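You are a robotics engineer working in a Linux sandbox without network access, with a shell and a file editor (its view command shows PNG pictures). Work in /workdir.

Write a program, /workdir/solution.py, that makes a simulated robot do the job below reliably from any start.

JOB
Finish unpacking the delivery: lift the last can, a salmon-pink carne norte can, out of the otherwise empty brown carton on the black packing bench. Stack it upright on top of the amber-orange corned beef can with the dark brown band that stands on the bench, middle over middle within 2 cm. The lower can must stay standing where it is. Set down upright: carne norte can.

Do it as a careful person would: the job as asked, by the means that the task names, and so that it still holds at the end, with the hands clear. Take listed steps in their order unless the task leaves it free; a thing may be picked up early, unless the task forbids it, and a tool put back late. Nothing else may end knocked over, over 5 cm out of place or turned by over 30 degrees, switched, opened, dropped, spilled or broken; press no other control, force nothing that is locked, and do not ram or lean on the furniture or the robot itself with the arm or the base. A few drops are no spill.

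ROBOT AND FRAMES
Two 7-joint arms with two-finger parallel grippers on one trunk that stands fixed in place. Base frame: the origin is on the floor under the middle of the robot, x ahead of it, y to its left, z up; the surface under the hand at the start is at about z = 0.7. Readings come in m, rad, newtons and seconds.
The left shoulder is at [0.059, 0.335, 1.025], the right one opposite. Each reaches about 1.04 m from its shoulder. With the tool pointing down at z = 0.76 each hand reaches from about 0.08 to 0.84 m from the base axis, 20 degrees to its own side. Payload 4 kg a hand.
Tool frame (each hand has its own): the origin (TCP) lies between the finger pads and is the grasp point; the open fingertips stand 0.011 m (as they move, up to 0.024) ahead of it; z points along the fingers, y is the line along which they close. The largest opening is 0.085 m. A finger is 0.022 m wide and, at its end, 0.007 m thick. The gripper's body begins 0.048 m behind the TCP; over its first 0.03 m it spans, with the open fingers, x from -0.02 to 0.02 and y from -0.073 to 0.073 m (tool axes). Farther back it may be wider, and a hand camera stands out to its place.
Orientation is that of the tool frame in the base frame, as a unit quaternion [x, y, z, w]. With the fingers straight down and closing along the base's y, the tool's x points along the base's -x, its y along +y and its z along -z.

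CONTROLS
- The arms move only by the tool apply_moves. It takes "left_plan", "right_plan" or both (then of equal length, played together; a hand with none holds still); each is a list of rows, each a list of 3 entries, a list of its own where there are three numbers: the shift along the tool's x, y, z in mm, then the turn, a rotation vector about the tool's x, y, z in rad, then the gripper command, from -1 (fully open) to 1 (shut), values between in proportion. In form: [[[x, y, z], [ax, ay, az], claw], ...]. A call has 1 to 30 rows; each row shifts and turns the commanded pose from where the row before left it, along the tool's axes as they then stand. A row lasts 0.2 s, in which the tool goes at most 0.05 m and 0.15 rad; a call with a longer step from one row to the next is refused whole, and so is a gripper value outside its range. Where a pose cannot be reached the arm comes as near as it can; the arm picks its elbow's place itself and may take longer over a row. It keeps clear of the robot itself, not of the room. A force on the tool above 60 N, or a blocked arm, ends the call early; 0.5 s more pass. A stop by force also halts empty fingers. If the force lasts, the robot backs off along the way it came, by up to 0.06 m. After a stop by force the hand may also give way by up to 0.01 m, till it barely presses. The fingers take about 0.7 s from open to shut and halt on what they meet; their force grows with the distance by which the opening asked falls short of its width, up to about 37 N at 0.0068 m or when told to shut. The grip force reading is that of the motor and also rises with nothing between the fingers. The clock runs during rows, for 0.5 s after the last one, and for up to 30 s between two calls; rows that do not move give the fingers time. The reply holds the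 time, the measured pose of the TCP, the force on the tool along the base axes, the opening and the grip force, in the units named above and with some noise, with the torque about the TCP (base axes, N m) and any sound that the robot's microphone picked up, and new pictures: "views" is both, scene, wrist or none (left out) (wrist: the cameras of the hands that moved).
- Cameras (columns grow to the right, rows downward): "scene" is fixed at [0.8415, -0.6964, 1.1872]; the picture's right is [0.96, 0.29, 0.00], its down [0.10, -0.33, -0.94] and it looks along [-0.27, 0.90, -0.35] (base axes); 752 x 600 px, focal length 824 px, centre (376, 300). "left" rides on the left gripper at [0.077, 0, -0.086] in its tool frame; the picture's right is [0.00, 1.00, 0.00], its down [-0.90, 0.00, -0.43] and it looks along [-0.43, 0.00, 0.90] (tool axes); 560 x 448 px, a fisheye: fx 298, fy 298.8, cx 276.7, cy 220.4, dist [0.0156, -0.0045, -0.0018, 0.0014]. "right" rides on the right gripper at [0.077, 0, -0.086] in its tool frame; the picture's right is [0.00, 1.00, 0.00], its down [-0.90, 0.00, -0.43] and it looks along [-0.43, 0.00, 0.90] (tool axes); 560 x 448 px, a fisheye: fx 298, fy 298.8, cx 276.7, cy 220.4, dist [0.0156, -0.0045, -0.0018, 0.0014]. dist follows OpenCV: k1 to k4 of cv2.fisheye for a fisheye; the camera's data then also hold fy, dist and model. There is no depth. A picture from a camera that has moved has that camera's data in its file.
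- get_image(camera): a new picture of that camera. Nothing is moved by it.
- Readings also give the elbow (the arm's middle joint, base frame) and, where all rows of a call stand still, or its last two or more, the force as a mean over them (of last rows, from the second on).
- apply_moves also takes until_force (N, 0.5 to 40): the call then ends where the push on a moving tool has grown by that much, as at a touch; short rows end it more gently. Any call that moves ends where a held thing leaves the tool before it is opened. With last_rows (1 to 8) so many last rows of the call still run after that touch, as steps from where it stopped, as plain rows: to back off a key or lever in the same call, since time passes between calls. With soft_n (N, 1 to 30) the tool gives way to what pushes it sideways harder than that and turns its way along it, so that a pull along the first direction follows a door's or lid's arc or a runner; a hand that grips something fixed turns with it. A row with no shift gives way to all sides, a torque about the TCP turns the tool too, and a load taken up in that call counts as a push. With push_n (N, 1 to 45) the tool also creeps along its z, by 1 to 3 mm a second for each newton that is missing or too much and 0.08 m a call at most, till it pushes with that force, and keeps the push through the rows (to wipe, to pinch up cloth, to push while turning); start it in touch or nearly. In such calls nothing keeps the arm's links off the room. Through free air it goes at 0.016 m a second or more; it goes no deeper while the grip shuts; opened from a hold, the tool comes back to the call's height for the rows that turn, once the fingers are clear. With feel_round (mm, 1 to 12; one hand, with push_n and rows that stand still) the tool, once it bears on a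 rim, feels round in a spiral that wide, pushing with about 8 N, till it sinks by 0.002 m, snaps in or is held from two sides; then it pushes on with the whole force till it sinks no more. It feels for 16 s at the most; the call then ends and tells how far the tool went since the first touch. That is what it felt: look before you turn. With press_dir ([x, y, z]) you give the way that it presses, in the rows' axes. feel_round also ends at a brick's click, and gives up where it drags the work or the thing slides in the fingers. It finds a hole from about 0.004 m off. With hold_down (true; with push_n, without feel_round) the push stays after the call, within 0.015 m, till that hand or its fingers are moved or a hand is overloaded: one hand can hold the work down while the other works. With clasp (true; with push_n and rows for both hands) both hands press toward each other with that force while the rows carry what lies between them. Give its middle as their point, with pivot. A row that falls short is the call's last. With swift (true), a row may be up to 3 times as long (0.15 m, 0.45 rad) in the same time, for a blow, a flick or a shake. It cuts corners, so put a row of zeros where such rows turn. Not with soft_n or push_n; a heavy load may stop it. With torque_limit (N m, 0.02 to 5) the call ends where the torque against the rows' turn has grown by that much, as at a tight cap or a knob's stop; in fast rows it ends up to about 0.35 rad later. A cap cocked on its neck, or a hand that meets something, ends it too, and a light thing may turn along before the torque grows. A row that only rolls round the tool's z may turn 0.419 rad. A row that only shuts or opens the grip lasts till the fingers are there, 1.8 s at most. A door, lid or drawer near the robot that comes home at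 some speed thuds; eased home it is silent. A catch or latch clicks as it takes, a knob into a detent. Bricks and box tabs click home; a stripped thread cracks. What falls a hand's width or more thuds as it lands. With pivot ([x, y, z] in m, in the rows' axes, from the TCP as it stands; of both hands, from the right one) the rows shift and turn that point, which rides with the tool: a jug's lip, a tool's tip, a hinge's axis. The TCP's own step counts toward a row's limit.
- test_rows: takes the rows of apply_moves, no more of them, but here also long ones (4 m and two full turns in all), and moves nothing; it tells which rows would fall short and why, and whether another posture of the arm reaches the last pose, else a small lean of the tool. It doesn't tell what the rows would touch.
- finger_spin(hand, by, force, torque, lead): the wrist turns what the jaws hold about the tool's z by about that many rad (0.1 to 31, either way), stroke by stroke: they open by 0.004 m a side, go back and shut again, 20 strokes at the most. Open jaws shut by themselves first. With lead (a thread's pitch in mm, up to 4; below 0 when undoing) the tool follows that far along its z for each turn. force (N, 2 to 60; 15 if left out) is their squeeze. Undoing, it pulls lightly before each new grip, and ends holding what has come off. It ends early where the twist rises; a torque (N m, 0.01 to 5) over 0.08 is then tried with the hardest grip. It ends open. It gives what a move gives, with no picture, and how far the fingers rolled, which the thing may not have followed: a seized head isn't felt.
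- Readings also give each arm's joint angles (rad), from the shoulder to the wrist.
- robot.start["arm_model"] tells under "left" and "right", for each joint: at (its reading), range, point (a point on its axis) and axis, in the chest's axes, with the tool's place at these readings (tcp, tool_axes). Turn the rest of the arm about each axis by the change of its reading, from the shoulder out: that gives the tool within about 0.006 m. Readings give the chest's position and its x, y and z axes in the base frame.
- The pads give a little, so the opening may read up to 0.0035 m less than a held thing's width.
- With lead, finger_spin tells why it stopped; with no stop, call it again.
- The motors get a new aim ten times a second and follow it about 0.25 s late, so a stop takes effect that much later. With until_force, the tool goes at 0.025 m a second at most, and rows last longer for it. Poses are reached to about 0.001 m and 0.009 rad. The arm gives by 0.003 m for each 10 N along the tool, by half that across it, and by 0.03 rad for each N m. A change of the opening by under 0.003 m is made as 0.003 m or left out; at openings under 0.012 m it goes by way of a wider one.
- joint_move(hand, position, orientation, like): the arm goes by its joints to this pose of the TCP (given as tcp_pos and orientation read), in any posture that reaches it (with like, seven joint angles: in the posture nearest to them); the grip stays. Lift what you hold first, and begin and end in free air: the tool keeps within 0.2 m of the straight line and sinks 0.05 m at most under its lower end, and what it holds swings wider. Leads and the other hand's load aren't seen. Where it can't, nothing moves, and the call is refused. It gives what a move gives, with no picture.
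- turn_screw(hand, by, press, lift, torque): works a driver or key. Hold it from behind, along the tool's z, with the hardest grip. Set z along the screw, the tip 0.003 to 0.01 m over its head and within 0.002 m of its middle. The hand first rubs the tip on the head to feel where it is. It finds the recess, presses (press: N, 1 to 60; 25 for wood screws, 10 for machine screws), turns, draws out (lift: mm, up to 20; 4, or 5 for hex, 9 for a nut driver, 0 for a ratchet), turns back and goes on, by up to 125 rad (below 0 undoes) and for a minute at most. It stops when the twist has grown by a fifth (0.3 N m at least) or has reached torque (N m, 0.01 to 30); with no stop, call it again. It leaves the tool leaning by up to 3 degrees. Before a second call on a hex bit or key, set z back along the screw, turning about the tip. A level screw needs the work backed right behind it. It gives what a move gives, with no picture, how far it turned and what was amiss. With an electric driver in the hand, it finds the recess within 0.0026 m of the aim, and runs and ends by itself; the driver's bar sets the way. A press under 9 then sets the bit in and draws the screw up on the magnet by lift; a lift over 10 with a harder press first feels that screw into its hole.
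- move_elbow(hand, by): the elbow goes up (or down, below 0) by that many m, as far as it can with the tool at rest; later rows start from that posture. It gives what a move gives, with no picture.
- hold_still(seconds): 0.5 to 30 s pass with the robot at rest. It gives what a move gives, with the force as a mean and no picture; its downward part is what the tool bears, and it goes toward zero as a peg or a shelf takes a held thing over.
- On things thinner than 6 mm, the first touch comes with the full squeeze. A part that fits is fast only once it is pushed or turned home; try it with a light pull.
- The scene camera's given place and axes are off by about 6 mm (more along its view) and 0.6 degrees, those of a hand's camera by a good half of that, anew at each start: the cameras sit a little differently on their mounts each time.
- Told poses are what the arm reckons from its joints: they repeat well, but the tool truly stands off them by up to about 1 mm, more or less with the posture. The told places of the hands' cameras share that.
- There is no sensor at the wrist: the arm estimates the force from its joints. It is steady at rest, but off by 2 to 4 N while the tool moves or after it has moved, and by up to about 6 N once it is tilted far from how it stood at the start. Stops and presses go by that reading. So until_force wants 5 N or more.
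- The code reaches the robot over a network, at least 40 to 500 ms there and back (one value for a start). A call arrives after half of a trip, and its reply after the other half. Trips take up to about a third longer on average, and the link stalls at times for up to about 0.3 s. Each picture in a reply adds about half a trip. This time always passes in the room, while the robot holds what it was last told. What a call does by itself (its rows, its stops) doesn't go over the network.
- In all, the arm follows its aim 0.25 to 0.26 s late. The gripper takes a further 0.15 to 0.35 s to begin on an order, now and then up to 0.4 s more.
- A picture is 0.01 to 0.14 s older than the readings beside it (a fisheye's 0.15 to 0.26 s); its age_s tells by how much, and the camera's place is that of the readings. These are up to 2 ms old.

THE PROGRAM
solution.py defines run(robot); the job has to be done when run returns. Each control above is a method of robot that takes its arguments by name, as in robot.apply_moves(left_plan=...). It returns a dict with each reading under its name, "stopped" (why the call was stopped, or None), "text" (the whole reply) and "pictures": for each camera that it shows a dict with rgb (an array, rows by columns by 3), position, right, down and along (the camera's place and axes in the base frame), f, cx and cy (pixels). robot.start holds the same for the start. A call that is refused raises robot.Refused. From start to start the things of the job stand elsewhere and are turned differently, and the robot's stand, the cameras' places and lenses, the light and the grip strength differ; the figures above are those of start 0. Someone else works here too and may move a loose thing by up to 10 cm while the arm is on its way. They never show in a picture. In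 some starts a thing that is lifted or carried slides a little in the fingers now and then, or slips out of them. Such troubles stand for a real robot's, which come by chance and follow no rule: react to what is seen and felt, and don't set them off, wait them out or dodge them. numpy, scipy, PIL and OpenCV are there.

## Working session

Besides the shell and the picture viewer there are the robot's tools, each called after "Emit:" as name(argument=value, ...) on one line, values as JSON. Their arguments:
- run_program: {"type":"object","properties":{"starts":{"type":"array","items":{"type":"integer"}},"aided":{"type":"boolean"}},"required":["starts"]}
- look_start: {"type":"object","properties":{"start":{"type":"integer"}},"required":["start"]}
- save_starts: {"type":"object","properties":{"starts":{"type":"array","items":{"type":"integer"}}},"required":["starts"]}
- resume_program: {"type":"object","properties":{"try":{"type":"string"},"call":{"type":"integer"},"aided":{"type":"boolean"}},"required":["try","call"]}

Start 0 reads:
clock: 0.0
left_tcp_pos: [0.5062, 0.1999, 0.9957]
left_orientation: [0.0, 1.0, -0.001, 0.0]
left_force: [0.0, 0.0, 0.0]
left_ft_torque: [0.0, 0.0, 0.0]
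left_grip_width: 0.0853
left_grasp_force: 0.0
left_joint angles: [-0.194, 0.52, -0.757, 1.482, 0.363, 1.283, 2.539]
left_elbow: [0.2598, 0.3761, 1.392]
right_tcp_pos: [0.4873, -0.2408, 1.003]
right_orientation: [0.0, 1.0, 0.0, 0.001]
right_force: [0.0, 0.0, 0.0]
right_ft_torque: [0.0, 0.0, 0.0]
right_grip_width: 0.0853
right_grasp_force: 0.0
right_joint angles: [-0.518, 0.634, -1.229, 1.555, 0.604, 1.382, 2.377]
right_elbow: [0.2673, -0.4589, 1.3681]
chest position: [-0.0, 0.0001, 1.0248]
chest axes: [[1.0, -0.0002, 0.0], [0.0002, 1.0, 0.0], [0.0, 0.0, 1.0]]
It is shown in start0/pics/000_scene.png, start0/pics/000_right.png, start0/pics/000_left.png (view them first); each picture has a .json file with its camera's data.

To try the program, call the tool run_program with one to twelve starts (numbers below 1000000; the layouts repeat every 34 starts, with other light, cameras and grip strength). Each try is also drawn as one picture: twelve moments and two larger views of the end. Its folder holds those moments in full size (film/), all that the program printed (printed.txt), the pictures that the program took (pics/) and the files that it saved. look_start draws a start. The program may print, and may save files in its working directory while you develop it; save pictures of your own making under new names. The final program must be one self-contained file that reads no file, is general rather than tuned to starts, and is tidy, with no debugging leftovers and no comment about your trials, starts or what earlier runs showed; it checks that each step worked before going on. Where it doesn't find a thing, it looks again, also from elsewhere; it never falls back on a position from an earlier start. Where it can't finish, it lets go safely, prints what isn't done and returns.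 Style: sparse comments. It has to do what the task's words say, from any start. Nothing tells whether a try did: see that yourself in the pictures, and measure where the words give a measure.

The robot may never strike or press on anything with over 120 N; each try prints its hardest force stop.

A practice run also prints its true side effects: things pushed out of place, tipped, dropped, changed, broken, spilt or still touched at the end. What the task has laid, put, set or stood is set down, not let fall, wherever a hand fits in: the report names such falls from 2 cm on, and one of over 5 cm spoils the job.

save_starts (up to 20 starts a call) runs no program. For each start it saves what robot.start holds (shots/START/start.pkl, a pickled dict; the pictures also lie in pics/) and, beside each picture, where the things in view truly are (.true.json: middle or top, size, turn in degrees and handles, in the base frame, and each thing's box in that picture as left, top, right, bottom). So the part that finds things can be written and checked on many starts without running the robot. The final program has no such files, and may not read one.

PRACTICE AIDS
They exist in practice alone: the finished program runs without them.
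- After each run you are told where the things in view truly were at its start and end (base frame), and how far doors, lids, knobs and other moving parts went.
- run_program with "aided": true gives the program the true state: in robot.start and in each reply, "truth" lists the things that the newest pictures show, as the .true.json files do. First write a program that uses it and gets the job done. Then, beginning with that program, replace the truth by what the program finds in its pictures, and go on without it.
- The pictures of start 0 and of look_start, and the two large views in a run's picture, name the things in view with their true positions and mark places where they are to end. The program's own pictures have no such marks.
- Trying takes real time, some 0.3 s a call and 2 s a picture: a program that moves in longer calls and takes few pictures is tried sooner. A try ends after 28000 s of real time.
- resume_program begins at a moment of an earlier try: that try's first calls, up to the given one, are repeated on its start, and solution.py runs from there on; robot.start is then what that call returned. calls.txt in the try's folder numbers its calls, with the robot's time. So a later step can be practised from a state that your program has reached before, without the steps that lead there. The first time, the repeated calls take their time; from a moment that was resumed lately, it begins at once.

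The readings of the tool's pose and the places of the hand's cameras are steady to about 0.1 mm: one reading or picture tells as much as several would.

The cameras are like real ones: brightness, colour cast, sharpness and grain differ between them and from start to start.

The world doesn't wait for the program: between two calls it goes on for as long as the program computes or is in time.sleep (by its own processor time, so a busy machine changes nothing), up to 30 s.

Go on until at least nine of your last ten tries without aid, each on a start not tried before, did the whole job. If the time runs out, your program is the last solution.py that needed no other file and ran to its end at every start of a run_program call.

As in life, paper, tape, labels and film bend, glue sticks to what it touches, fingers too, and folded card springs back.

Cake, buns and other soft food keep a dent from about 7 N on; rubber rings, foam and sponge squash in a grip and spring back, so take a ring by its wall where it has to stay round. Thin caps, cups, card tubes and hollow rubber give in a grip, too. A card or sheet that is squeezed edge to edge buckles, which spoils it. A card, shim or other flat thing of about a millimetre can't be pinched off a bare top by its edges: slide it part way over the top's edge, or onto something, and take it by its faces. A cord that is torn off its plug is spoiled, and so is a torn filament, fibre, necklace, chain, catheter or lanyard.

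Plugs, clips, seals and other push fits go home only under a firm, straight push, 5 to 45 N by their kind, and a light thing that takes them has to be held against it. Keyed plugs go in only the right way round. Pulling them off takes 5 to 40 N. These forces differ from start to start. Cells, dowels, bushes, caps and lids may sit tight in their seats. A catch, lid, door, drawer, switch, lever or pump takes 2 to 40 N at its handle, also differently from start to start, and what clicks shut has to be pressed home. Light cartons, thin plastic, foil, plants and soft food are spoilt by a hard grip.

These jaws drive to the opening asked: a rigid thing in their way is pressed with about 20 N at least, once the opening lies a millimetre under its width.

```bash
cd /workdir; ls -laR . | head -50; cat start0/pics/*.json; nproc; free -g; python3 -c "import cv2, scipy, numpy; print(cv2.__version__, scipy.__version__, numpy.__version__)"
```

```text
.:
total 16
drwxr-xr-x  4 agent agent 4096 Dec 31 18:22 .
drwxr-xr-x 22 root  root  4096 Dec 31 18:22 ..
drwxr-xr-x  2 agent agent 4096 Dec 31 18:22 pics
drwxr-xr-x  3 agent agent 4096 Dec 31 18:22 start0

./pics:
total 8
drwxr-xr-x 2 agent agent 4096 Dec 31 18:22 .
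drwxr-xr-x 4 agent agent 4096 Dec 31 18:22 ..

./start0:
total 12
drwxr-xr-x 3 agent agent 4096 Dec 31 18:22 .
drwxr-xr-x 4 agent agent 4096 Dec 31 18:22 ..
drwxr-xr-x 2 agent agent 4096 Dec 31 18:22 pics

./start0/pics:
total 1200
drwxr-xr-x 2 agent agent   4096 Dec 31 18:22 .
drwxr-xr-x 3 agent agent   4096 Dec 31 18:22 ..
-rw-r--r-- 1 agent agent    272 Jan  1  1970 000_left.json
-rw-r--r-- 1 agent agent 345834 Jan  1  1970 000_left.png
-rw-r--r-- 1 agent agent    275 Jan  1  1970 000_right.json
-rw-r--r-- 1 agent agent 333906 Jan  1  1970 000_right.png
-rw-r--r-- 1 agent agent    197 Jan  1  1970 000_scene.json
-rw-r--r-- 1 agent agent 523081 Jan  1  1970 000_scene.png
{"position": [0.4292, 0.2006, 1.082], "right": [-0.001, 1.0, -0.0017], "down": [0.9021, 0.0016, 0.4316], "along": [0.4316, -0.0011, -0.9021], "f": 298.0, "cx": 276.7, "cy": 220.4, "fy": 298.8, "dist": [0.0156, -0.0045, -0.0018, 0.0014], "model": "fisheye", "age_s": 0.207}{"position": [0.4103, -0.2403, 1.0884], "right": [0.0009, 1.0, -0.0001], "down": [0.9016, -0.0007, 0.4326], "along": [0.4326, -0.0005, -0.9016], "f": 298.0, "cx": 276.7, "cy": 220.4, "fy": 298.8, "dist": [0.0156, -0.0045, -0.0018, 0.0014], "model": "fisheye", "age_s": 0.242}{"position": [0.8415, -0.6964, 1.1872], "right": [0.957, 0.2901, 0.0], "down": [0.1012, -0.3337, -0.9372], "along": [-0.2719, 0.8969, -0.3487], "f": 824.2, "cx": 376.0, "cy": 300.0, "age_s": 0.077}2
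               total        used        free      shared  buff/cache   available
Mem:               3           0           3           0           0           3
Swap:              0           0           0
4.12.0 1.16.1 2.3.5
```

View /workdir/start0/pics/000_scene.png

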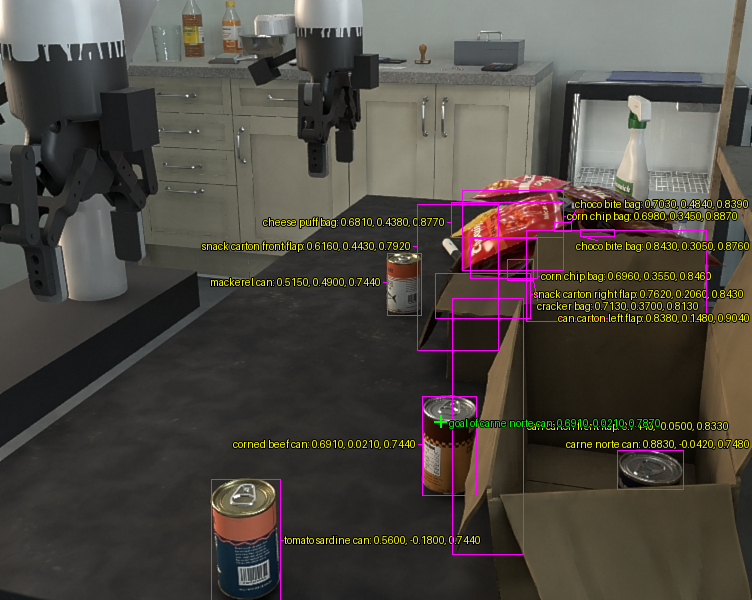

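View /workdir/start0/pics/000_right.png

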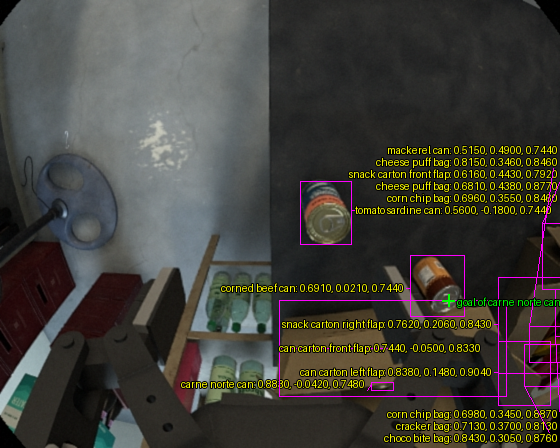

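View /workdir/start0/pics/000_left.png

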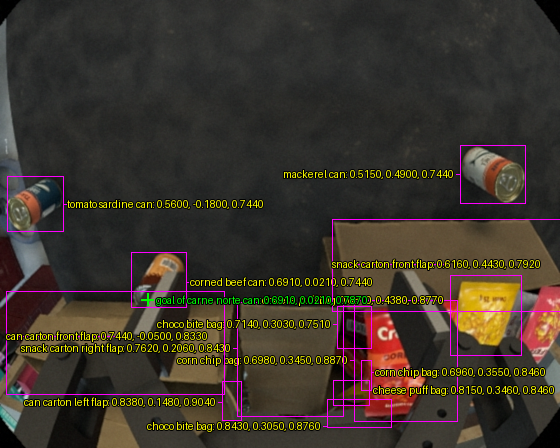

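Emit:
save_starts(starts=[0,1,2,3,4,5,6,7,8,9,10,11,12,13,14,15,16,17,18,19])

```text
shots/0: start.pkl, pics/000_scene.true.json, pics/000_right.true.json, pics/000_left.true.json
shots/1: start.pkl, pics/000_scene.true.json, pics/000_right.true.json, pics/000_left.true.json
shots/2: start.pkl, pics/000_scene.true.json, pics/000_right.true.json, pics/000_left.true.json
shots/3: start.pkl, pics/000_scene.true.json, pics/000_right.true.json, pics/000_left.true.json
shots/4: start.pkl, pics/000_scene.true.json, pics/000_right.true.json, pics/000_left.true.json
shots/5: start.pkl, pics/000_scene.true.json, pics/000_right.true.json, pics/000_left.true.json
shots/6: start.pkl, pics/000_scene.true.json, pics/000_right.true.json, pics/000_left.true.json
shots/7: start.pkl, pics/000_scene.true.json, pics/000_right.true.json, pics/000_left.true.json
shots/8: start.pkl, pics/000_scene.true.json, pics/000_right.true.json, pics/000_left.true.json
shots/9: start.pkl, pics/000_scene.true.json, pics/000_right.true.json, pics/000_left.true.json
shots/10: start.pkl, pics/000_scene.true.json, pics/000_right.true.json, pics/000_left.true.json
shots/11: start.pkl, pics/000_scene.true.json, pics/000_right.true.json, pics/000_left.true.json
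shots/12: start.pkl, pics/000_scene.true.json, pics/000_right.true.json, pics/000_left.true.json
shots/13: start.pkl, pics/000_scene.true.json, pics/000_right.true.json, pics/000_left.true.json
shots/14: start.pkl, pics/000_scene.true.json, pics/000_right.true.json, pics/000_left.true.json
shots/15: start.pkl, pics/000_scene.true.json, pics/000_right.true.json, pics/000_left.true.json
shots/16: start.pkl, pics/000_scene.true.json, pics/000_right.true.json, pics/000_left.true.json
shots/17: start.pkl, pics/000_scene.true.json, pics/000_right.true.json, pics/000_left.true.json
shots/18: start.pkl, pics/000_scene.true.json, pics/000_right.true.json, pics/000_left.true.json
shots/19: start.pkl, pics/000_scene.true.json, pics/000_right.true.json, pics/000_left.true.json
```

Emit:
save_starts(starts=[20,21,22,23,24,25,26,27,28,29,30,31,32,33])

```text
shots/20: start.pkl, pics/000_scene.true.json, pics/000_right.true.json, pics/000_left.true.json
shots/21: start.pkl, pics/000_scene.true.json, pics/000_right.true.json, pics/000_left.true.json
shots/22: start.pkl, pics/000_scene.true.json, pics/000_right.true.json, pics/000_left.true.json
shots/23: start.pkl, pics/000_scene.true.json, pics/000_right.true.json, pics/000_left.true.json
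shots/24: start.pkl, pics/000_scene.true.json, pics/000_right.true.json, pics/000_left.true.json
shots/25: start.pkl, pics/000_scene.true.json, pics/000_right.true.json, pics/000_left.true.json
shots/26: start.pkl, pics/000_scene.true.json, pics/000_right.true.json, pics/000_left.true.json
shots/27: start.pkl, pics/000_scene.true.json, pics/000_right.true.json, pics/000_left.true.json
shots/28: start.pkl, pics/000_scene.true.json, pics/000_right.true.json, pics/000_left.true.json
shots/29: start.pkl, pics/000_scene.true.json, pics/000_right.true.json, pics/000_left.true.json
shots/30: start.pkl, pics/000_scene.true.json, pics/000_right.true.json, pics/000_left.true.json
shots/31: start.pkl, pics/000_scene.true.json, pics/000_right.true.json, pics/000_left.true.json
shots/32: start.pkl, pics/000_scene.true.json, pics/000_right.true.json, pics/000_left.true.json
shots/33: start.pkl, pics/000_scene.true.json, pics/000_right.true.json, pics/000_left.true.json
```

```bash
cd /workdir; ls shots/0 shots/0/pics; cat shots/0/pics/000_scene.true.json; echo; python3 -c "
import pickle
d=pickle.load(open('shots/0/start.pkl','rb'))
for k,v in d.items():
    if k=='pictures':
        for c,p in v.items(): print(c,{a:(b.shape if a=='rgb' else b) for a,b in p.items()})
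    else: print(k,v)
"; pip list 2>/dev/null
```

```text
shots/0:
pics
start.pkl

shots/0/pics:
000_left.json
000_left.png
000_left.true.json
000_right.json
000_right.png
000_right.true.json
000_scene.json
000_scene.png
000_scene.true.json
{"time_s": 0.0, "things": [{"name": "carne norte can", "centre": [0.883, -0.042, 0.748], "size": [0.053, 0.053, 0.088], "yaw": -90.0, "tilt": 0, "foot_top_z": [0.704, 0.792], "box": [617, 450, 683, 489]}, {"name": "corned beef can", "centre": [0.691, 0.021, 0.744], "size": [0.053, 0.053, 0.088], "yaw": 109.0, "tilt": 0, "foot_top_z": [0.7, 0.788], "box": [422, 396, 476, 495]}, {"name": "corn chip bag", "centre": [0.698, 0.345, 0.887], "size": [0.105, 0.14, 0.033], "yaw": 101.0, "tilt": 31, "foot_top_z": [0.83, 0.944], "box": [462, 190, 563, 270]}, {"name": "tomato sardine can", "centre": [0.56, -0.18, 0.744], "size": [0.053, 0.053, 0.088], "yaw": -90.0, "tilt": 0, "foot_top_z": [0.7, 0.788], "box": [211, 479, 280, 600]}, {"name": "corn chip bag", "centre": [0.696, 0.355, 0.846], "size": [0.105, 0.14, 0.033], "yaw": 90.0, "tilt": 37, "foot_top_z": [0.784, 0.907], "box": [470, 238, 537, 278]}, {"name": "snack carton right flap", "centre": [0.762, 0.206, 0.843], "handles": [[0.762, 0.174, 0.841]], "moves": "turns", "axis": [1.0, 0.0, 0.0], "pivot": [0.643, 0.262, 0.847], "now": 184.0, "shut_open": [0.0, 130.0], "box": [435, 273, 530, 318]}, {"name": "cheese puff bag", "centre": [0.681, 0.438, 0.877], "size": [0.105, 0.14, 0.035], "yaw": -97.0, "tilt": 17, "foot_top_z": [0.84, 0.914], "box": [451, 202, 563, 237]}, {"name": "cracker bag", "centre": [0.713, 0.37, 0.813], "size": [0.105, 0.14, 0.033], "yaw": -76.0, "tilt": 153, "foot_top_z": [0.767, 0.86], "box": [507, 259, 533, 280]}, {"name": "snack carton front flap", "centre": [0.616, 0.443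, 0.792], "handles": [[0.608, 0.442, 0.769]], "moves": "turns", "axis": [0.0, -1.0, 0.0], "pivot": [0.638, 0.617, 0.852], "now": 250.0, "shut_open": [0.0, 130.0], "box": [417, 204, 498, 350]}, {"name": "choco bite bag", "centre": [0.714, 0.303, 0.751], "size": [0.105, 0.14, 0.036], "yaw": -82.0, "tilt": 137, "foot_top_z": [0.692, 0.81]}, {"name": "can carton left flap", "centre": [0.838, 0.148, 0.904], "handles": [[0.837, 0.16, 0.926]], "moves": "turns", "axis": [-1.0, -0.02, 0.0], "pivot": [0.926, 0.132, 0.869], "now": 118.0, "shut_open": [0.0, 130.0], "box": [526, 230, 706, 321]}, {"name": "can carton front flap", "centre": [0.744, -0.05, 0.833], "handles": [[0.738, -0.06, 0.813]], "moves": "turns", "axis": [0.07, -1.0, 0.0], "pivot": [0.744, 0.123, 0.874], "now": 252.0, "shut_open": [0.0, 130.0], "box": [452, 298, 523, 554]}, {"name": "choco bite bag", "centre": [0.843, 0.305, 0.876], "size": [0.105, 0.14, 0.036], "yaw": -107.0, "tilt": 16, "foot_top_z": [0.836, 0.917], "box": [580, 229, 614, 236]}, {"name": "cheese puff bag", "centre": [0.815, 0.346, 0.846], "size": [0.105, 0.14, 0.033], "yaw": 85.0, "tilt": 31, "foot_top_z": [0.788, 0.903]}, {"name": "choco bite bag", "centre": [0.703, 0.484, 0.839], "size": [0.105, 0.14, 0.036], "yaw": 169.0, "tilt": 18, "foot_top_z": [0.802, 0.875], "box": [554, 222, 571, 231]}, {"name": "mackerel can", "centre": [0.515, 0.49, 0.744], "size": [0.053, 0.053, 0.088], "yaw": -71.0, "tilt": 0, "foot_top_z": [0.7, 0.788], "box": [387, 253, 421, 315]}]}
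stopped None
text clock: 0.0
left_tcp_pos: [0.5062, 0.1999, 0.9957]
left_orientation: [0.0, 1.0, -0.001, 0.0]
left_force: [0.0, 0.0, 0.0]
left_ft_torque: [0.0, 0.0, 0.0]
left_grip_width: 0.0853
left_grasp_force: 0.0
left_joint angles: [-0.194, 0.52, -0.757, 1.482, 0.363, 1.283, 2.539]
left_elbow: [0.2598, 0.3761, 1.392]
right_tcp_pos: [0.4873, -0.2408, 1.003]
right_orientation: [0.0, 1.0, 0.0, 0.001]
right_force: [0.0, 0.0, 0.0]
right_ft_torque: [0.0, 0.0, 0.0]
right_grip_width: 0.0853
right_grasp_force: 0.0
right_joint angles: [-0.518, 0.634, -1.229, 1.555, 0.604, 1.382, 2.377]
right_elbow: [0.2673, -0.4589, 1.3681]
chest position: [-0.0, 0.0001, 1.0248]
chest axes: [[1.0, -0.0002, 0.0], [0.0002, 1.0, 0.0], [0.0, 0.0, 1.0]]
clock 0.0
left_tcp_pos [0.5062, 0.1999, 0.9957]
left_orientation [0.0, 1.0, -0.001, 0.0]
left_force [0.0, 0.0, 0.0]
left_ft_torque [0.0, 0.0, 0.0]
left_grip_width 0.0853
left_grasp_force 0.0
left_joint angles [-0.194, 0.52, -0.757, 1.482, 0.363, 1.283, 2.539]
left_elbow [0.2598, 0.3761, 1.392]
right_tcp_pos [0.4873, -0.2408, 1.003]
right_orientation [0.0, 1.0, 0.0, 0.001]
right_force [0.0, 0.0, 0.0]
right_ft_torque [0.0, 0.0, 0.0]
right_grip_width 0.0853
right_grasp_force 0.0
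right_joint angles [-0.518, 0.634, -1.229, 1.555, 0.604, 1.382, 2.377]
right_elbow [0.2673, -0.4589, 1.3681]
chest position [-0.0, 0.0001, 1.0248]
chest axes [[1.0, -0.0002, 0.0], [0.0002, 1.0, 0.0], [0.0, 0.0, 1.0]]
scene {'position': array([ 0.8415, -0.6964,  1.1872]), 'right': array([0.957 , 0.2901, 0.    ]), 'down': array([ 0.1012, -0.3337, -0.9372]), 'along': array([-0.2719,  0.8969, -0.3487]), 'f': 824.2, 'cx': 376.0, 'cy': 300.0, 'age_s': 0.077, 'rgb': (600, 752, 3)}
right {'position': array([ 0.4103, -0.2403,  1.0884]), 'right': array([ 9.e-04,  1.e+00, -1.e-04]), 'down': array([ 9.016e-01, -7.000e-04,  4.326e-01]), 'along': array([ 4.326e-01, -5.000e-04, -9.016e-01]), 'f': 298.0, 'cx': 276.7, 'cy': 220.4, 'fy': 298.8, 'dist': array([ 0.0156, -0.0045, -0.0018,  0.0014]), 'model': 'fisheye', 'age_s': 0.242, 'rgb': (448, 560, 3)}
left {'position': array([0.4292, 0.2006, 1.082 ]), 'right': array([-0.001 ,  1.    , -0.0017]), 'down': array([0.9021, 0.0016, 0.4316]), 'along': array([ 0.4316, -0.0011, -0.9021]), 'f': 298.0, 'cx': 276.7, 'cy': 220.4, 'fy': 298.8, 'dist': array([ 0.0156, -0.0045, -0.0018,  0.0014]), 'model': 'fisheye', 'age_s': 0.207, 'rgb': (448, 560, 3)}
arm_model {'left': {'at': [-0.19321, 0.52063, -0.75695, 1.48178, 0.36355, 1.28247, 2.53998], 'range': [[-3.05433, 3.05433], [-2.19911, 2.19911], [-3.05433, 3.05433], [0.03491, 2.53073], [-3.05433, 3.05433], [-2.04204, 2.04204], [-3.05433, 3.05433]], 'point': [[0.06, 0.33, -0.1284], [0.059, 0.3353, 0.0], [0.1605, 0.3616, 0.1825], [0.2603, 0.3764, 0.3672], [0.4224, 0.2581, 0.3104], [0.5061, 0.2005, 0.2804], [0.5061, 0.2002, 0.1129]], 'axis': [[0.0, 0.0, -1.0], [-0.1919, 0.9814, 0.0], [0.4882, 0.0955, 0.8675], [0.4451, 0.8277, -0.3416], [0.7911, -0.5423, -0.283], [0.5652, 0.8249, -0.0006], [0.0009, -0.0013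, -1.0]], 'slides': [False, False, False, False, False, False, False], 'tcp': [0.5063, 0.2, -0.0291], 'tool_axes': [[-1.0, -0.001, -0.0009], [-0.001, 1.0, -0.0013], [0.0009, -0.0013, -1.0]]}, 'right': {'at': [-0.51766, 0.63286, -1.22819, 1.55561, 0.60423, 1.3816, 2.37644], 'range': [[-3.05433, 3.05433], [-2.19911, 2.19911], [-3.05433, 3.05433], [0.03491, 2.53073], [-3.05433, 3.05433], [-2.04204, 2.04204], [-3.05433, 3.05433]], 'point': [[0.06, -0.33, -0.1284], [0.0573, -0.3347, 0.0], [0.1623, -0.4018, 0.1696], [0.2673, -0.4591, 0.3428], [0.412, -0.3131, 0.3075], [0.487, -0.241, 0.2878], [0.4872, -0.2408, 0.1204]], 'axis': [[0.0, 0.0, 1.0], [0.4949, 0.869, 0.0], [-0.5139, 0.2927, -0.8064], [-0.4937, 0.6678, 0.557], [-0.7093, -0.6798, 0.1864], [-0.6921, 0.7218, -0.0013], [-0.0022, -0.0003, 1.0]], 'slides': [False, False, False, False, False, False, False], 'tcp': [0.4875, -0.2408, -0.0217], 'tool_axes': [[-1.0, 0.0007, -0.0022], [0.0007, 1.0, 0.0003], [0.0022, 0.0003, -1.0]]}}
```

```bash
cd /workdir; mkdir -p dev; cat > dev/summ.py <<'E'
import json,pickle,glob,sys
import numpy as np
for s in range(34):
    th={}
    for c in ['scene','left','right']:
        for t in json.load(open(f'shots/{s}/pics/000_{c}.true.json'))['things']:
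            if 'bag' in t['name']: continue
            th.setdefault(t['name'],dict(t,seen=''))
            if 'box' in t: th[t['name']]['seen']+=c[0]
    d=pickle.load(open(f'shots/{s}/start.pkl','rb'))
    print(s,'L',d['left_tcp_pos'],'R',d['right_tcp_pos'],'cam',d['scene']['position'],d['scene']['along'],d['scene']['f'], d['chest position'])
    for n,t in sorted(th.items()):
        if 'flap' in n:
            if n.startswith('can'): print('     ',n,t['centre'],'piv',t['pivot'],t['axis'],t['now'],t['seen'])
        else: print('   ',n,t['centre'],t.get('size'),t.get('tilt'),t['seen'])
E
python3 dev/summ.py | head -150
```

```text
Traceback (most recent call last):
  File "/workdir/dev/summ.py", line 11, in <module>
    print(s,'L',d['left_tcp_pos'],'R',d['right_tcp_pos'],'cam',d['scene']['position'],d['scene']['along'],d['scene']['f'], d['chest position'])
                                                               ~^^^^^^^^^
KeyError: 'scene'
```

```bash
cd /workdir; cat > dev/mont.py <<'E'
import pickle,sys,numpy as np,cv2
a,b=int(sys.argv[1]),int(sys.argv[2])
rows=[]
for s in range(a,b):
    d=pickle.load(open(f'shots/{s}/start.pkl','rb'))
    ims=[cv2.resize(d['scene']['rgb'],(560,448),interpolation=cv2.INTER_AREA),d['right']['rgb'],d['left']['rgb']]
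    r=np.hstack(ims).copy(); cv2.putText(r,str(s),(5,25),0,0.9,(255,255,0),2); rows.append(r)
cv2.imwrite('dev/m.png' if len(sys.argv)<4 else sys.argv[3],np.vstack(rows)[...,::-1])
E
python3 dev/mont.py 0 3 dev/m0.png; python3 dev/mont.py 3 6 dev/m1.png
```

```text
Traceback (most recent call last):
  File "/workdir/dev/mont.py", line 6, in <module>
    ims=[cv2.resize(d['scene']['rgb'],(560,448),interpolation=cv2.INTER_AREA),d['right']['rgb'],d['left']['rgb']]
                    ~^^^^^^^^^
KeyError: 'scene'
Traceback (most recent call last):
  File "/workdir/dev/mont.py", line 6, in <module>
    ims=[cv2.resize(d['scene']['rgb'],(560,448),interpolation=cv2.INTER_AREA),d['right']['rgb'],d['left']['rgb']]
                    ~^^^^^^^^^
KeyError: 'scene'
```

View /workdir/dev/m0.png

```text
The path /workdir/dev/m0.png does not exist. Please provide a valid path.
```

```bash
cd /workdir; sed -i "s/d\['scene'\]/d['pictures']['scene']/g; s/d\['right'\]/d['pictures']['right']/g; s/d\['left'\]/d['pictures']['left']/g" dev/summ.py dev/mont.py; python3 dev/summ.py | head -120; python3 dev/mont.py 0 3 dev/m0.png; python3 dev/mont.py 3 6 dev/m1.png
```

```text
0 L [0.5062, 0.1999, 0.9957] R [0.4873, -0.2408, 1.003] cam [ 0.8415 -0.6964  1.1872] [-0.2719  0.8969 -0.3487] 824.2 [-0.0, 0.0001, 1.0248]
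      can carton front flap [0.744, -0.05, 0.833] piv [0.744, 0.123, 0.874] [0.07, -1.0, 0.0] 252.0 slr
      can carton left flap [0.838, 0.148, 0.904] piv [0.926, 0.132, 0.869] [-1.0, -0.02, 0.0] 118.0 slr
    carne norte can [0.883, -0.042, 0.748] [0.053, 0.053, 0.088] 0 sr
    corned beef can [0.691, 0.021, 0.744] [0.053, 0.053, 0.088] 0 slr
    mackerel can [0.515, 0.49, 0.744] [0.053, 0.053, 0.088] 0 slr
    tomato sardine can [0.56, -0.18, 0.744] [0.053, 0.053, 0.088] 0 slr
1 L [0.5001, 0.3018, 1.0859] R [0.4305, -0.1611, 1.0914] cam [ 1.0317 -0.5804  1.2456] [-0.495   0.7578 -0.4251] 750.7 [0.0001, -0.0001, 1.0248]
      can carton left flap [0.888, 0.198, 0.904] piv [0.976, 0.182, 0.869] [-1.0, -0.02, 0.0] 118.0 sl
    carne norte can [0.933, 0.008, 0.748] [0.053, 0.053, 0.088] 0 sr
    corned beef can [0.618, 0.152, 0.744] [0.053, 0.053, 0.088] 0 slr
    mackerel can [0.565, 0.54, 0.744] [0.053, 0.053, 0.088] 0 slr
    tomato sardine can [0.61, -0.13, 0.744] [0.053, 0.053, 0.088] 0 slr
2 L [0.4962, 0.2214, 1.0514] R [0.5106, -0.1856, 0.9963] cam [ 0.79   -0.6819  1.2021] [-0.1633  0.9154 -0.3679] 824.2 [-0.0001, -0.0, 1.0247]
      can carton front flap [0.744, -0.05, 0.833] piv [0.744, 0.123, 0.874] [0.07, -1.0, 0.0] 252.0 slr
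      can carton left flap [0.838, 0.148, 0.904] piv [0.926, 0.132, 0.869] [-1.0, -0.02, 0.0] 118.0 slr
      can carton right flap [0.867, -0.233, 0.838] piv [0.779, -0.241, 0.869] [0.93, 0.37, 0.0] 232.0 slr
    carne norte can [0.883, -0.042, 0.748] [0.053, 0.053, 0.088] 0 sr
    corned beef can [0.585, 0.124, 0.744] [0.053, 0.053, 0.088] 0 slr
    tomato sardine can [0.56, -0.18, 0.744] [0.053, 0.053, 0.088] 0 slr
3 L [0.4982, 0.2166, 0.9921] R [0.4935, -0.2265, 1.0637] cam [ 0.9217 -0.6344  1.2215] [-0.3902  0.822  -0.4149] 812.9 [0.0002, -0.0, 1.0249]
      can carton front flap [0.744, -0.05, 0.833] piv [0.744, 0.123, 0.874] [0.07, -1.0, 0.0] 252.0 slr
      can carton left flap [0.838, 0.148, 0.904] piv [0.926, 0.132, 0.869] [-1.0, -0.02, 0.0] 118.0 slr
    carne norte can [0.883, -0.042, 0.748] [0.053, 0.053, 0.088] 0 sr
    corned beef can [0.617, 0.046, 0.744] [0.053, 0.053, 0.088] 0 slr
    mackerel can [0.515, 0.49, 0.744] [0.053, 0.053, 0.088] 0 slr
    tomato sardine can [0.56, -0.18, 0.744] [0.053, 0.053, 0.088] 0 slr
4 L [0.4903, 0.2344, 1.0048] R [0.5366, -0.2372, 0.9938] cam [ 0.8408 -0.063   1.6677] [-0.3074  0.0493 -0.9503] 580.0 [-0.0001, -0.0002, 1.0248]
      can carton front flap [0.744, -0.049, 0.833] piv [0.744, 0.123, 0.874] [0.08, -1.0, 0.0] 252.0 slr
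      can carton left flap [0.838, 0.149, 0.904] piv [0.926, 0.132, 0.869] [-1.0, -0.02, 0.0] 118.0 slr
      can carton right flap [0.867, -0.232, 0.838] piv [0.779, -0.241, 0.869] [0.93, 0.37, 0.0] 232.0 slr
    carne norte can [0.883, -0.042, 0.748] [0.053, 0.053, 0.088] 0 sr
    corned beef can [0.587, 0.128, 0.744] [0.053, 0.053, 0.088] 0 slr
    mackerel can [0.515, 0.49, 0.744] [0.053, 0.053, 0.088] 0 slr
    tomato sardine can [0.56, -0.18, 0.744] [0.053, 0.053, 0.088] 0 slr
5 L [0.4965, 0.2198, 0.995] R [0.5048, -0.1995, 1.0285] cam [ 0.895  -0.6705  1.2106] [-0.3769  0.8475 -0.3738] 745.6 [-0.0, 0.0, 1.0249]
      can carton front flap [0.744, 0.0, 0.833] piv [0.744, 0.173, 0.874] [0.07, -1.0, 0.0] 252.0 slr
      can carton left flap [0.838, 0.198, 0.904] piv [0.926, 0.182, 0.869] [-1.0, -0.02, 0.0] 118.0 slr
    carne norte can [0.883, 0.008, 0.748] [0.053, 0.053, 0.088] 0 slr
    corned beef can [0.499, -0.057, 0.744] [0.053, 0.053, 0.088] 0 slr
    mackerel can [0.515, 0.54, 0.744] [0.053, 0.053, 0.088] 0 slr
    tomato sardine can [0.56, -0.13, 0.744] [0.053, 0.053, 0.088] 0 slr
6 L [0.4284, 0.1658, 1.0885] R [0.4888, -0.2363, 1.0371] cam [ 0.8288 -0.7557  1.1838] [-0.2297  0.917  -0.3262] 824.2 [-0.0001, -0.0001, 1.0248]
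      can carton front flap [0.744, -0.099, 0.833] piv [0.744, 0.073, 0.874] [0.08, -1.0, 0.0] 252.0 slr
      can carton right flap [0.867, -0.282, 0.838] piv [0.779, -0.291, 0.869] [0.93, 0.37, 0.0] 232.0 sr
    carne norte can [0.883, -0.092, 0.748] [0.053, 0.053, 0.088] 0 slr
    corned beef can [0.573, 0.158, 0.744] [0.053, 0.053, 0.088] 0 slr
    tomato sardine can [0.56, -0.23, 0.744] [0.053, 0.053, 0.088] 0 slr
7 L [0.5049, 0.2014, 1.057] R [0.4814, -0.2522, 1.0257] cam [ 0.7436 -0.2217  1.6496] [-0.1763  0.3215 -0.9304] 750.2 [0.0001, 0.0, 1.025]
      can carton front flap [0.744, -0.05, 0.833] piv [0.744, 0.123, 0.874] [0.07, -1.0, 0.0] 252.0 slr
      can carton left flap [0.838, 0.148, 0.904] piv [0.926, 0.132, 0.869] [-1.0, -0.02, 0.0] 118.0 slr
    carne norte can [0.883, -0.042, 0.748] [0.053, 0.053, 0.088] 0 slr
    corned beef can [0.678, -0.131, 0.744] [0.053, 0.053, 0.088] 0 slr
    tomato sardine can [0.56, -0.18, 0.744] [0.053, 0.053, 0.088] 0 slr
8 L [0.5249, 0.1394, 1.0266] R [0.4983, -0.2176, 1.0585] cam [ 0.8167 -0.0683  1.6491] [-0.2662  0.0119 -0.9639] 605.4 [0.0, 0.0001, 1.0247]
      can carton front flap [0.744, -0.05, 0.833] piv [0.744, 0.123, 0.874] [0.07, -1.0, 0.0] 252.0 slr
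      can carton left flap [0.838, 0.148, 0.904] piv [0.926, 0.132, 0.869] [-1.0, -0.02, 0.0] 118.0 slr
    carne norte can [0.883, -0.042, 0.748] [0.053, 0.053, 0.088] 0 slr
    corned beef can [0.611, -0.098, 0.744] [0.053, 0.053, 0.088] 0 slr
    tomato sardine can [0.56, -0.18, 0.744] [0.053, 0.053, 0.088] 0 slr
9 L [0.4308, 0.1602, 1.0845] R [0.5153, -0.1733, 1.0115] cam [ 0.382  -0.1144  1.687 ] [ 0.2195  0.1928 -0.9564] 771.9 [-0.0001, 0.0, 1.0249]
      can carton front flap [0.744, 0.0, 0.833] piv [0.744, 0.173, 0.874] [0.07, -1.0, 0.0] 252.0 slr
      can carton left flap [0.838, 0.198, 0.904] piv [0.926, 0.182, 0.869] [-1.0, -0.02, 0.0] 118.0 slr
      can carton right flap [0.867, -0.183, 0.838] piv [0.779, -0.191, 0.869] [0.93, 0.37, 0.0] 232.0 sr
    carne norte can [0.883, 0.008, 0.748] [0.053, 0.053, 0.088] 0 slr
    corned beef can [0.505, 0.03, 0.744] [0.053, 0.053, 0.088] 0 slr
    tomato sardine can [0.56, -0.13, 0.744] [0.053, 0.053, 0.088] 0 slr
10 L [0.5043, 0.2009, 1.0108] R [0.4707, -0.2702, 1.0024] cam [ 0.7676 -0.1186  1.7313] [-0.263   0.0737 -0.962 ] 514.7 [-0.0, -0.0001, 1.0248]
      can carton front flap [0.744, -0.149, 0.833] piv [0.744, 0.023, 0.874] [0.08, -1.0, 0.0] 252.0 slr
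    carne norte can [0.883, -0.142, 0.748] [0.053, 0.053, 0.088] 0 sr
    corned beef can [0.466, 0.077, 0.744] [0.053, 0.053, 0.088] 0 slr
    mackerel can [0.515, 0.39, 0.744] [0.053, 0.053, 0.088] 0 slr
    tomato sardine can [0.56, -0.28, 0.744] [0.053, 0.053, 0.088] 0 slr
11 L [0.5066, 0.1963, 1.0512] R [0.5095, -0.1883, 1.0434] cam [ 0.9724 -0.6426  1.219 ] [-0.4197  0.8157 -0.3983] 824.2 [0.0001, -0.0002, 1.0248]
      can carton front flap [0.744, -0.05, 0.833] piv [0.744, 0.123, 0.874] [0.07, -1.0, 0.0] 252.0 slr
      can carton left flap [0.838, 0.148, 0.904] piv [0.926, 0.132, 0.869] [-1.0, -0.02, 0.0] 118.0 slr
    carne norte can [0.883, -0.042, 0.748] [0.053, 0.053, 0.088] 0 sr
    corned beef can [0.472, -0.009, 0.744] [0.053, 0.053, 0.088] 0 slr
    tomato sardine can [0.56, -0.18, 0.744] [0.053, 0.053, 0.088] 0 slr
12 L [0.5258, 0.1366, 0.9914] R [0.4165, -0.1945, 1.0756] cam [ 0.9965 -0.6314  1.2193] [-0.4908  0.7692 -0.4092] 810.9 [-0.0001, -0.0001, 1.0249]
      can carton front flap [0.744, -0.049, 0.833] piv [0.744, 0.123, 0.874] [0.08, -1.0, 0.0] 252.0 slr
      can carton left flap [0.838, 0.149, 0.904] piv [0.926, 0.132, 0.869] [-1.0, -0.02, 0.0] 118.0 slr
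    carne norte can [0.883, -0.042, 0.748] [0.053, 0.053, 0.088] 0 slr
    corned beef can [0.554, -0.036, 0.744] [0.053, 0.053, 0.088] 0 slr
    tomato sardine can [0.56, -0.18, 0.744] [0.053, 0.053, 0.088] 0 slr
13 L [0.4466, 0.1081, 1.0363] R [0.4242, -0.1773, 1.0626] cam [ 0.65   -0.7919  1.1899] [-0.0934  0.9438 -0.317 ] 721.8 [-0.0001, -0.0001, 1.0248]
      can carton front flap [0.744, -0.049, 0.833] piv [0.744, 0.123, 0.874] [0.08, -1.0, 0.0] 252.0 slr
      can carton left flap [0.838, 0.149, 0.904] piv [0.926, 0.132, 0.869] [-1.0, -0.02, 0.0] 118.0 slr
    carne norte can [0.883, -0.042, 0.748] [0.053, 0.053, 0.088] 0 slr
    corned beef can [0.487, -0.048, 0.744] [0.053, 0.053, 0.088] 0 slr
    tomato sardine can [0.56, -0.18, 0.744] [0.053, 0.053, 0.088] 0 slr
14 L [0.5124, 0.1806, 1.0271] R [0.5039, -0.2778, 1.0279] cam [ 0.4731 -0.801   1.1766] [ 0.0962  0.9333 -0.346 ] 724.5 [0.0, -0.0, 1.0247]
      can carton front flap [0.744, -0.05, 0.833] piv [0.744, 0.123, 0.874] [0.07, -1.0, 0.0] 252.0 slr
      can carton left flap [0.838, 0.148, 0.904] piv [0.926, 0.132, 0.869] [-1.0, -0.02, 0.0] 118.0 slr
      can carton right flap [0.867, -0.233, 0.838] piv [0.779, -0.241, 0.869] [0.93, 0.37, 0.0] 232.0 slr
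    carne norte can [0.883, -0.042, 0.748] [0.053, 0.053, 0.088] 0 slr
    corned beef can [0.496, -0.07, 0.744] [0.053, 0.053, 0.088] 0 slr
    tomato sardine can [0.56, -0.18, 0.744] [0.053, 0.053, 0.088] 0 slr
15 L [0.4754, 0.2632, 1.074] R [0.499, -0.2154, 1.0161] cam [ 0.8176 -0.6693  1.2311] [-0.2305  0.8922 -0.3884] 824.2 [-0.0001, 0.0, 1.0248]
      can carton front flap [0.744, 0.0, 0.833] piv [0.744, 0.173, 0.874] [0.07, -1.0, 0.0] 252.0 slr
      can carton left flap [0.838, 0.198, 0.904] piv [0.926, 0.182, 0.869] [-1.0, -0.02, 0.0] 118.0 slr
      can carton right flap [0.867, -0.183, 0.838] piv [0.779, -0.191, 0.869] [0.93, 0.37, 0.0] 232.0 slr
    carne norte can [0.883, 0.008, 0.748] [0.053, 0.053, 0.088] 0 slr
    corned beef can [0.641, 0.03, 0.744] [0.053, 0.053, 0.088] 0 slr
    tomato sardine can [0.56, -0.13, 0.744] [0.053, 0.053, 0.088] 0 slr
16 L [0.4357, 0.1452, 1.0613] R [0.4472, -0.3092, 1.0441] cam [ 0.5016 -0.8163  1.183 ] [ 0.301   0.889  -0.3451] 824.2 [-0.0, -0.0001, 1.0248]
      can carton front flap [0.744, -0.05, 0.833] piv [0.744, 0.123, 0.874] [0.07, -1.0, 0.0] 252.0 slr
      can carton left flap [0.838, 0.148, 0.904] piv [0.926, 0.132, 0.869] [-1.0, -0.02, 0.0] 118.0 slr
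    carne norte can [0.883, -0.042, 0.748] [0.053, 0.053, 0.088] 0 sl
    corned beef can [0.672, -0.164, 0.744] [0.053, 0.053, 0.088] 0 slr
    tomato sardine can [0.56, -0.18, 0.744] [0.053, 0.053, 0.088] 0 slr
17 L [0.4368, 0.1434, 1.0712] R [0.513, -0.1798, 1.0384] cam [ 0.5775 -0.7128  1.1962] [ 0.0714  0.9372 -0.3414] 824.2 [0.0001, 0.0001, 1.0246]
      can carton front flap [0.744, 0.0, 0.833] piv [0.744, 0.173, 0.874] [0.07, -1.0, 0.0] 252.0 slr
      can carton left flap [0.838, 0.198, 0.904] piv [0.926, 0.182, 0.869] [-1.0, -0.02, 0.0] 118.0 slr
      can carton right flap [0.867, -0.183, 0.838] piv [0.779, -0.191, 0.869] [0.93, 0.37, 0.0] 232.0 sr
    carne norte can [0.883, 0.008, 0.748] [0.053, 0.053, 0.088] 0 slr
    corned beef can [0.64, 0.0, 0.744] [0.053, 0.053, 0.088] 0 slr
    tomato sardine can [0.56, -0.13, 0.744] [0.053, 0.053, 0.088] 0 slr
18 L [0.4931, 0.23, 0.9887] R [0.5185, -0.1632, 1.0409] cam [0.2597 0.0714 1.6733] [ 0.3246 -0.1367 -0.9359] 574.6 [0.0001, -0.0, 1.0248]
      can carton front flap [0.744, 0.001, 0.833] piv [0.744, 0.173, 0.874] [0.08, -1.0, 0.0] 252.0 slr
```

```bash
cd /workdir; cat > dev/summ2.py <<'E'
import json,pickle,glob,sys
import numpy as np
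names=set()
for s in range(34):
    th={}
    for c in ['scene','left','right']:
        for t in json.load(open(f'shots/{s}/pics/000_{c}.true.json'))['things']:
            names.add(t['name'])
            th.setdefault(t['name'],t)
    g=lambda n: th[n]['centre'] if n in th else None
    print(s,'carne',g('carne norte can'),'beef',g('corned beef can'),'sard',g('tomato sardine can'),'mack',g('mackerel can'))
print(names)
E
python3 dev/summ2.py
```

```text
0 carne [0.883, -0.042, 0.748] beef [0.691, 0.021, 0.744] sard [0.56, -0.18, 0.744] mack [0.515, 0.49, 0.744]
1 carne [0.933, 0.008, 0.748] beef [0.618, 0.152, 0.744] sard [0.61, -0.13, 0.744] mack [0.565, 0.54, 0.744]
2 carne [0.883, -0.042, 0.748] beef [0.585, 0.124, 0.744] sard [0.56, -0.18, 0.744] mack None
3 carne [0.883, -0.042, 0.748] beef [0.617, 0.046, 0.744] sard [0.56, -0.18, 0.744] mack [0.515, 0.49, 0.744]
4 carne [0.883, -0.042, 0.748] beef [0.587, 0.128, 0.744] sard [0.56, -0.18, 0.744] mack [0.515, 0.49, 0.744]
5 carne [0.883, 0.008, 0.748] beef [0.499, -0.057, 0.744] sard [0.56, -0.13, 0.744] mack [0.515, 0.54, 0.744]
6 carne [0.883, -0.092, 0.748] beef [0.573, 0.158, 0.744] sard [0.56, -0.23, 0.744] mack None
7 carne [0.883, -0.042, 0.748] beef [0.678, -0.131, 0.744] sard [0.56, -0.18, 0.744] mack None
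8 carne [0.883, -0.042, 0.748] beef [0.611, -0.098, 0.744] sard [0.56, -0.18, 0.744] mack None
9 carne [0.883, 0.008, 0.748] beef [0.505, 0.03, 0.744] sard [0.56, -0.13, 0.744] mack None
10 carne [0.883, -0.142, 0.748] beef [0.466, 0.077, 0.744] sard [0.56, -0.28, 0.744] mack [0.515, 0.39, 0.744]
11 carne [0.883, -0.042, 0.748] beef [0.472, -0.009, 0.744] sard [0.56, -0.18, 0.744] mack None
12 carne [0.883, -0.042, 0.748] beef [0.554, -0.036, 0.744] sard [0.56, -0.18, 0.744] mack None
13 carne [0.883, -0.042, 0.748] beef [0.487, -0.048, 0.744] sard [0.56, -0.18, 0.744] mack None
14 carne [0.883, -0.042, 0.748] beef [0.496, -0.07, 0.744] sard [0.56, -0.18, 0.744] mack None
15 carne [0.883, 0.008, 0.748] beef [0.641, 0.03, 0.744] sard [0.56, -0.13, 0.744] mack None
16 carne [0.883, -0.042, 0.748] beef [0.672, -0.164, 0.744] sard [0.56, -0.18, 0.744] mack None
17 carne [0.883, 0.008, 0.748] beef [0.64, 0.0, 0.744] sard [0.56, -0.13, 0.744] mack None
18 carne [0.883, 0.008, 0.748] beef [0.478, 0.076, 0.744] sard [0.56, -0.13, 0.744] mack [0.515, 0.54, 0.744]
19 carne [0.883, -0.042, 0.748] beef [0.661, -0.167, 0.744] sard [0.56, -0.18, 0.744] mack [0.515, 0.49, 0.744]
20 carne [0.883, -0.042, 0.748] beef [0.651, -0.184, 0.744] sard [0.56, -0.18, 0.744] mack None
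21 carne [0.883, -0.042, 0.748] beef [0.477, 0.0, 0.744] sard [0.56, -0.18, 0.744] mack None
22 carne [0.883, 0.008, 0.748] beef [0.676, -0.069, 0.744] sard [0.56, -0.13, 0.744] mack None
23 carne [0.883, -0.142, 0.748] beef [0.501, 0.078, 0.744] sard [0.56, -0.28, 0.744] mack [0.515, 0.39, 0.744]
24 carne [0.883, -0.042, 0.748] beef [0.469, 0.023, 0.744] sard [0.56, -0.18, 0.744] mack [0.515, 0.49, 0.744]
25 carne [0.883, -0.042, 0.748] beef [0.458, -0.183, 0.744] sard [0.56, -0.18, 0.744] mack None
26 carne [0.883, -0.092, 0.748] beef [0.637, 0.072, 0.744] sard [0.56, -0.23, 0.744] mack [0.515, 0.44, 0.744]
27 carne [0.883, 0.008, 0.748] beef [0.599, 0.232, 0.744] sard [0.56, -0.13, 0.744] mack [0.515, 0.54, 0.744]
28 carne [0.883, -0.092, 0.748] beef [0.525, 0.147, 0.744] sard [0.56, -0.23, 0.744] mack [0.515, 0.44, 0.744]
29 carne [0.883, -0.092, 0.748] beef [0.663, -0.001, 0.744] sard [0.56, -0.23, 0.744] mack [0.515, 0.44, 0.744]
30 carne [0.883, -0.042, 0.748] beef [0.602, -0.018, 0.744] sard [0.56, -0.18, 0.744] mack None
31 carne [0.883, -0.042, 0.748] beef [0.636, 0.114, 0.744] sard [0.56, -0.18, 0.744] mack [0.515, 0.49, 0.744]
32 carne [0.883, -0.042, 0.748] beef [0.571, -0.041, 0.744] sard [0.56, -0.18, 0.744] mack None
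33 carne [0.883, -0.042, 0.748] beef [0.505, -0.102, 0.744] sard [0.56, -0.18, 0.744] mack None
{'cracker bag', 'wafer bag', 'milk candy bag', 'carne norte can', 'can carton front flap', 'can carton right flap', 'cheese puff bag', 'mackerel can', 'snack carton right flap', 'corned beef can', 'snack carton front flap', 'tomato sardine can', 'can carton left flap', 'choco bite bag', 'corn chip bag'}
```

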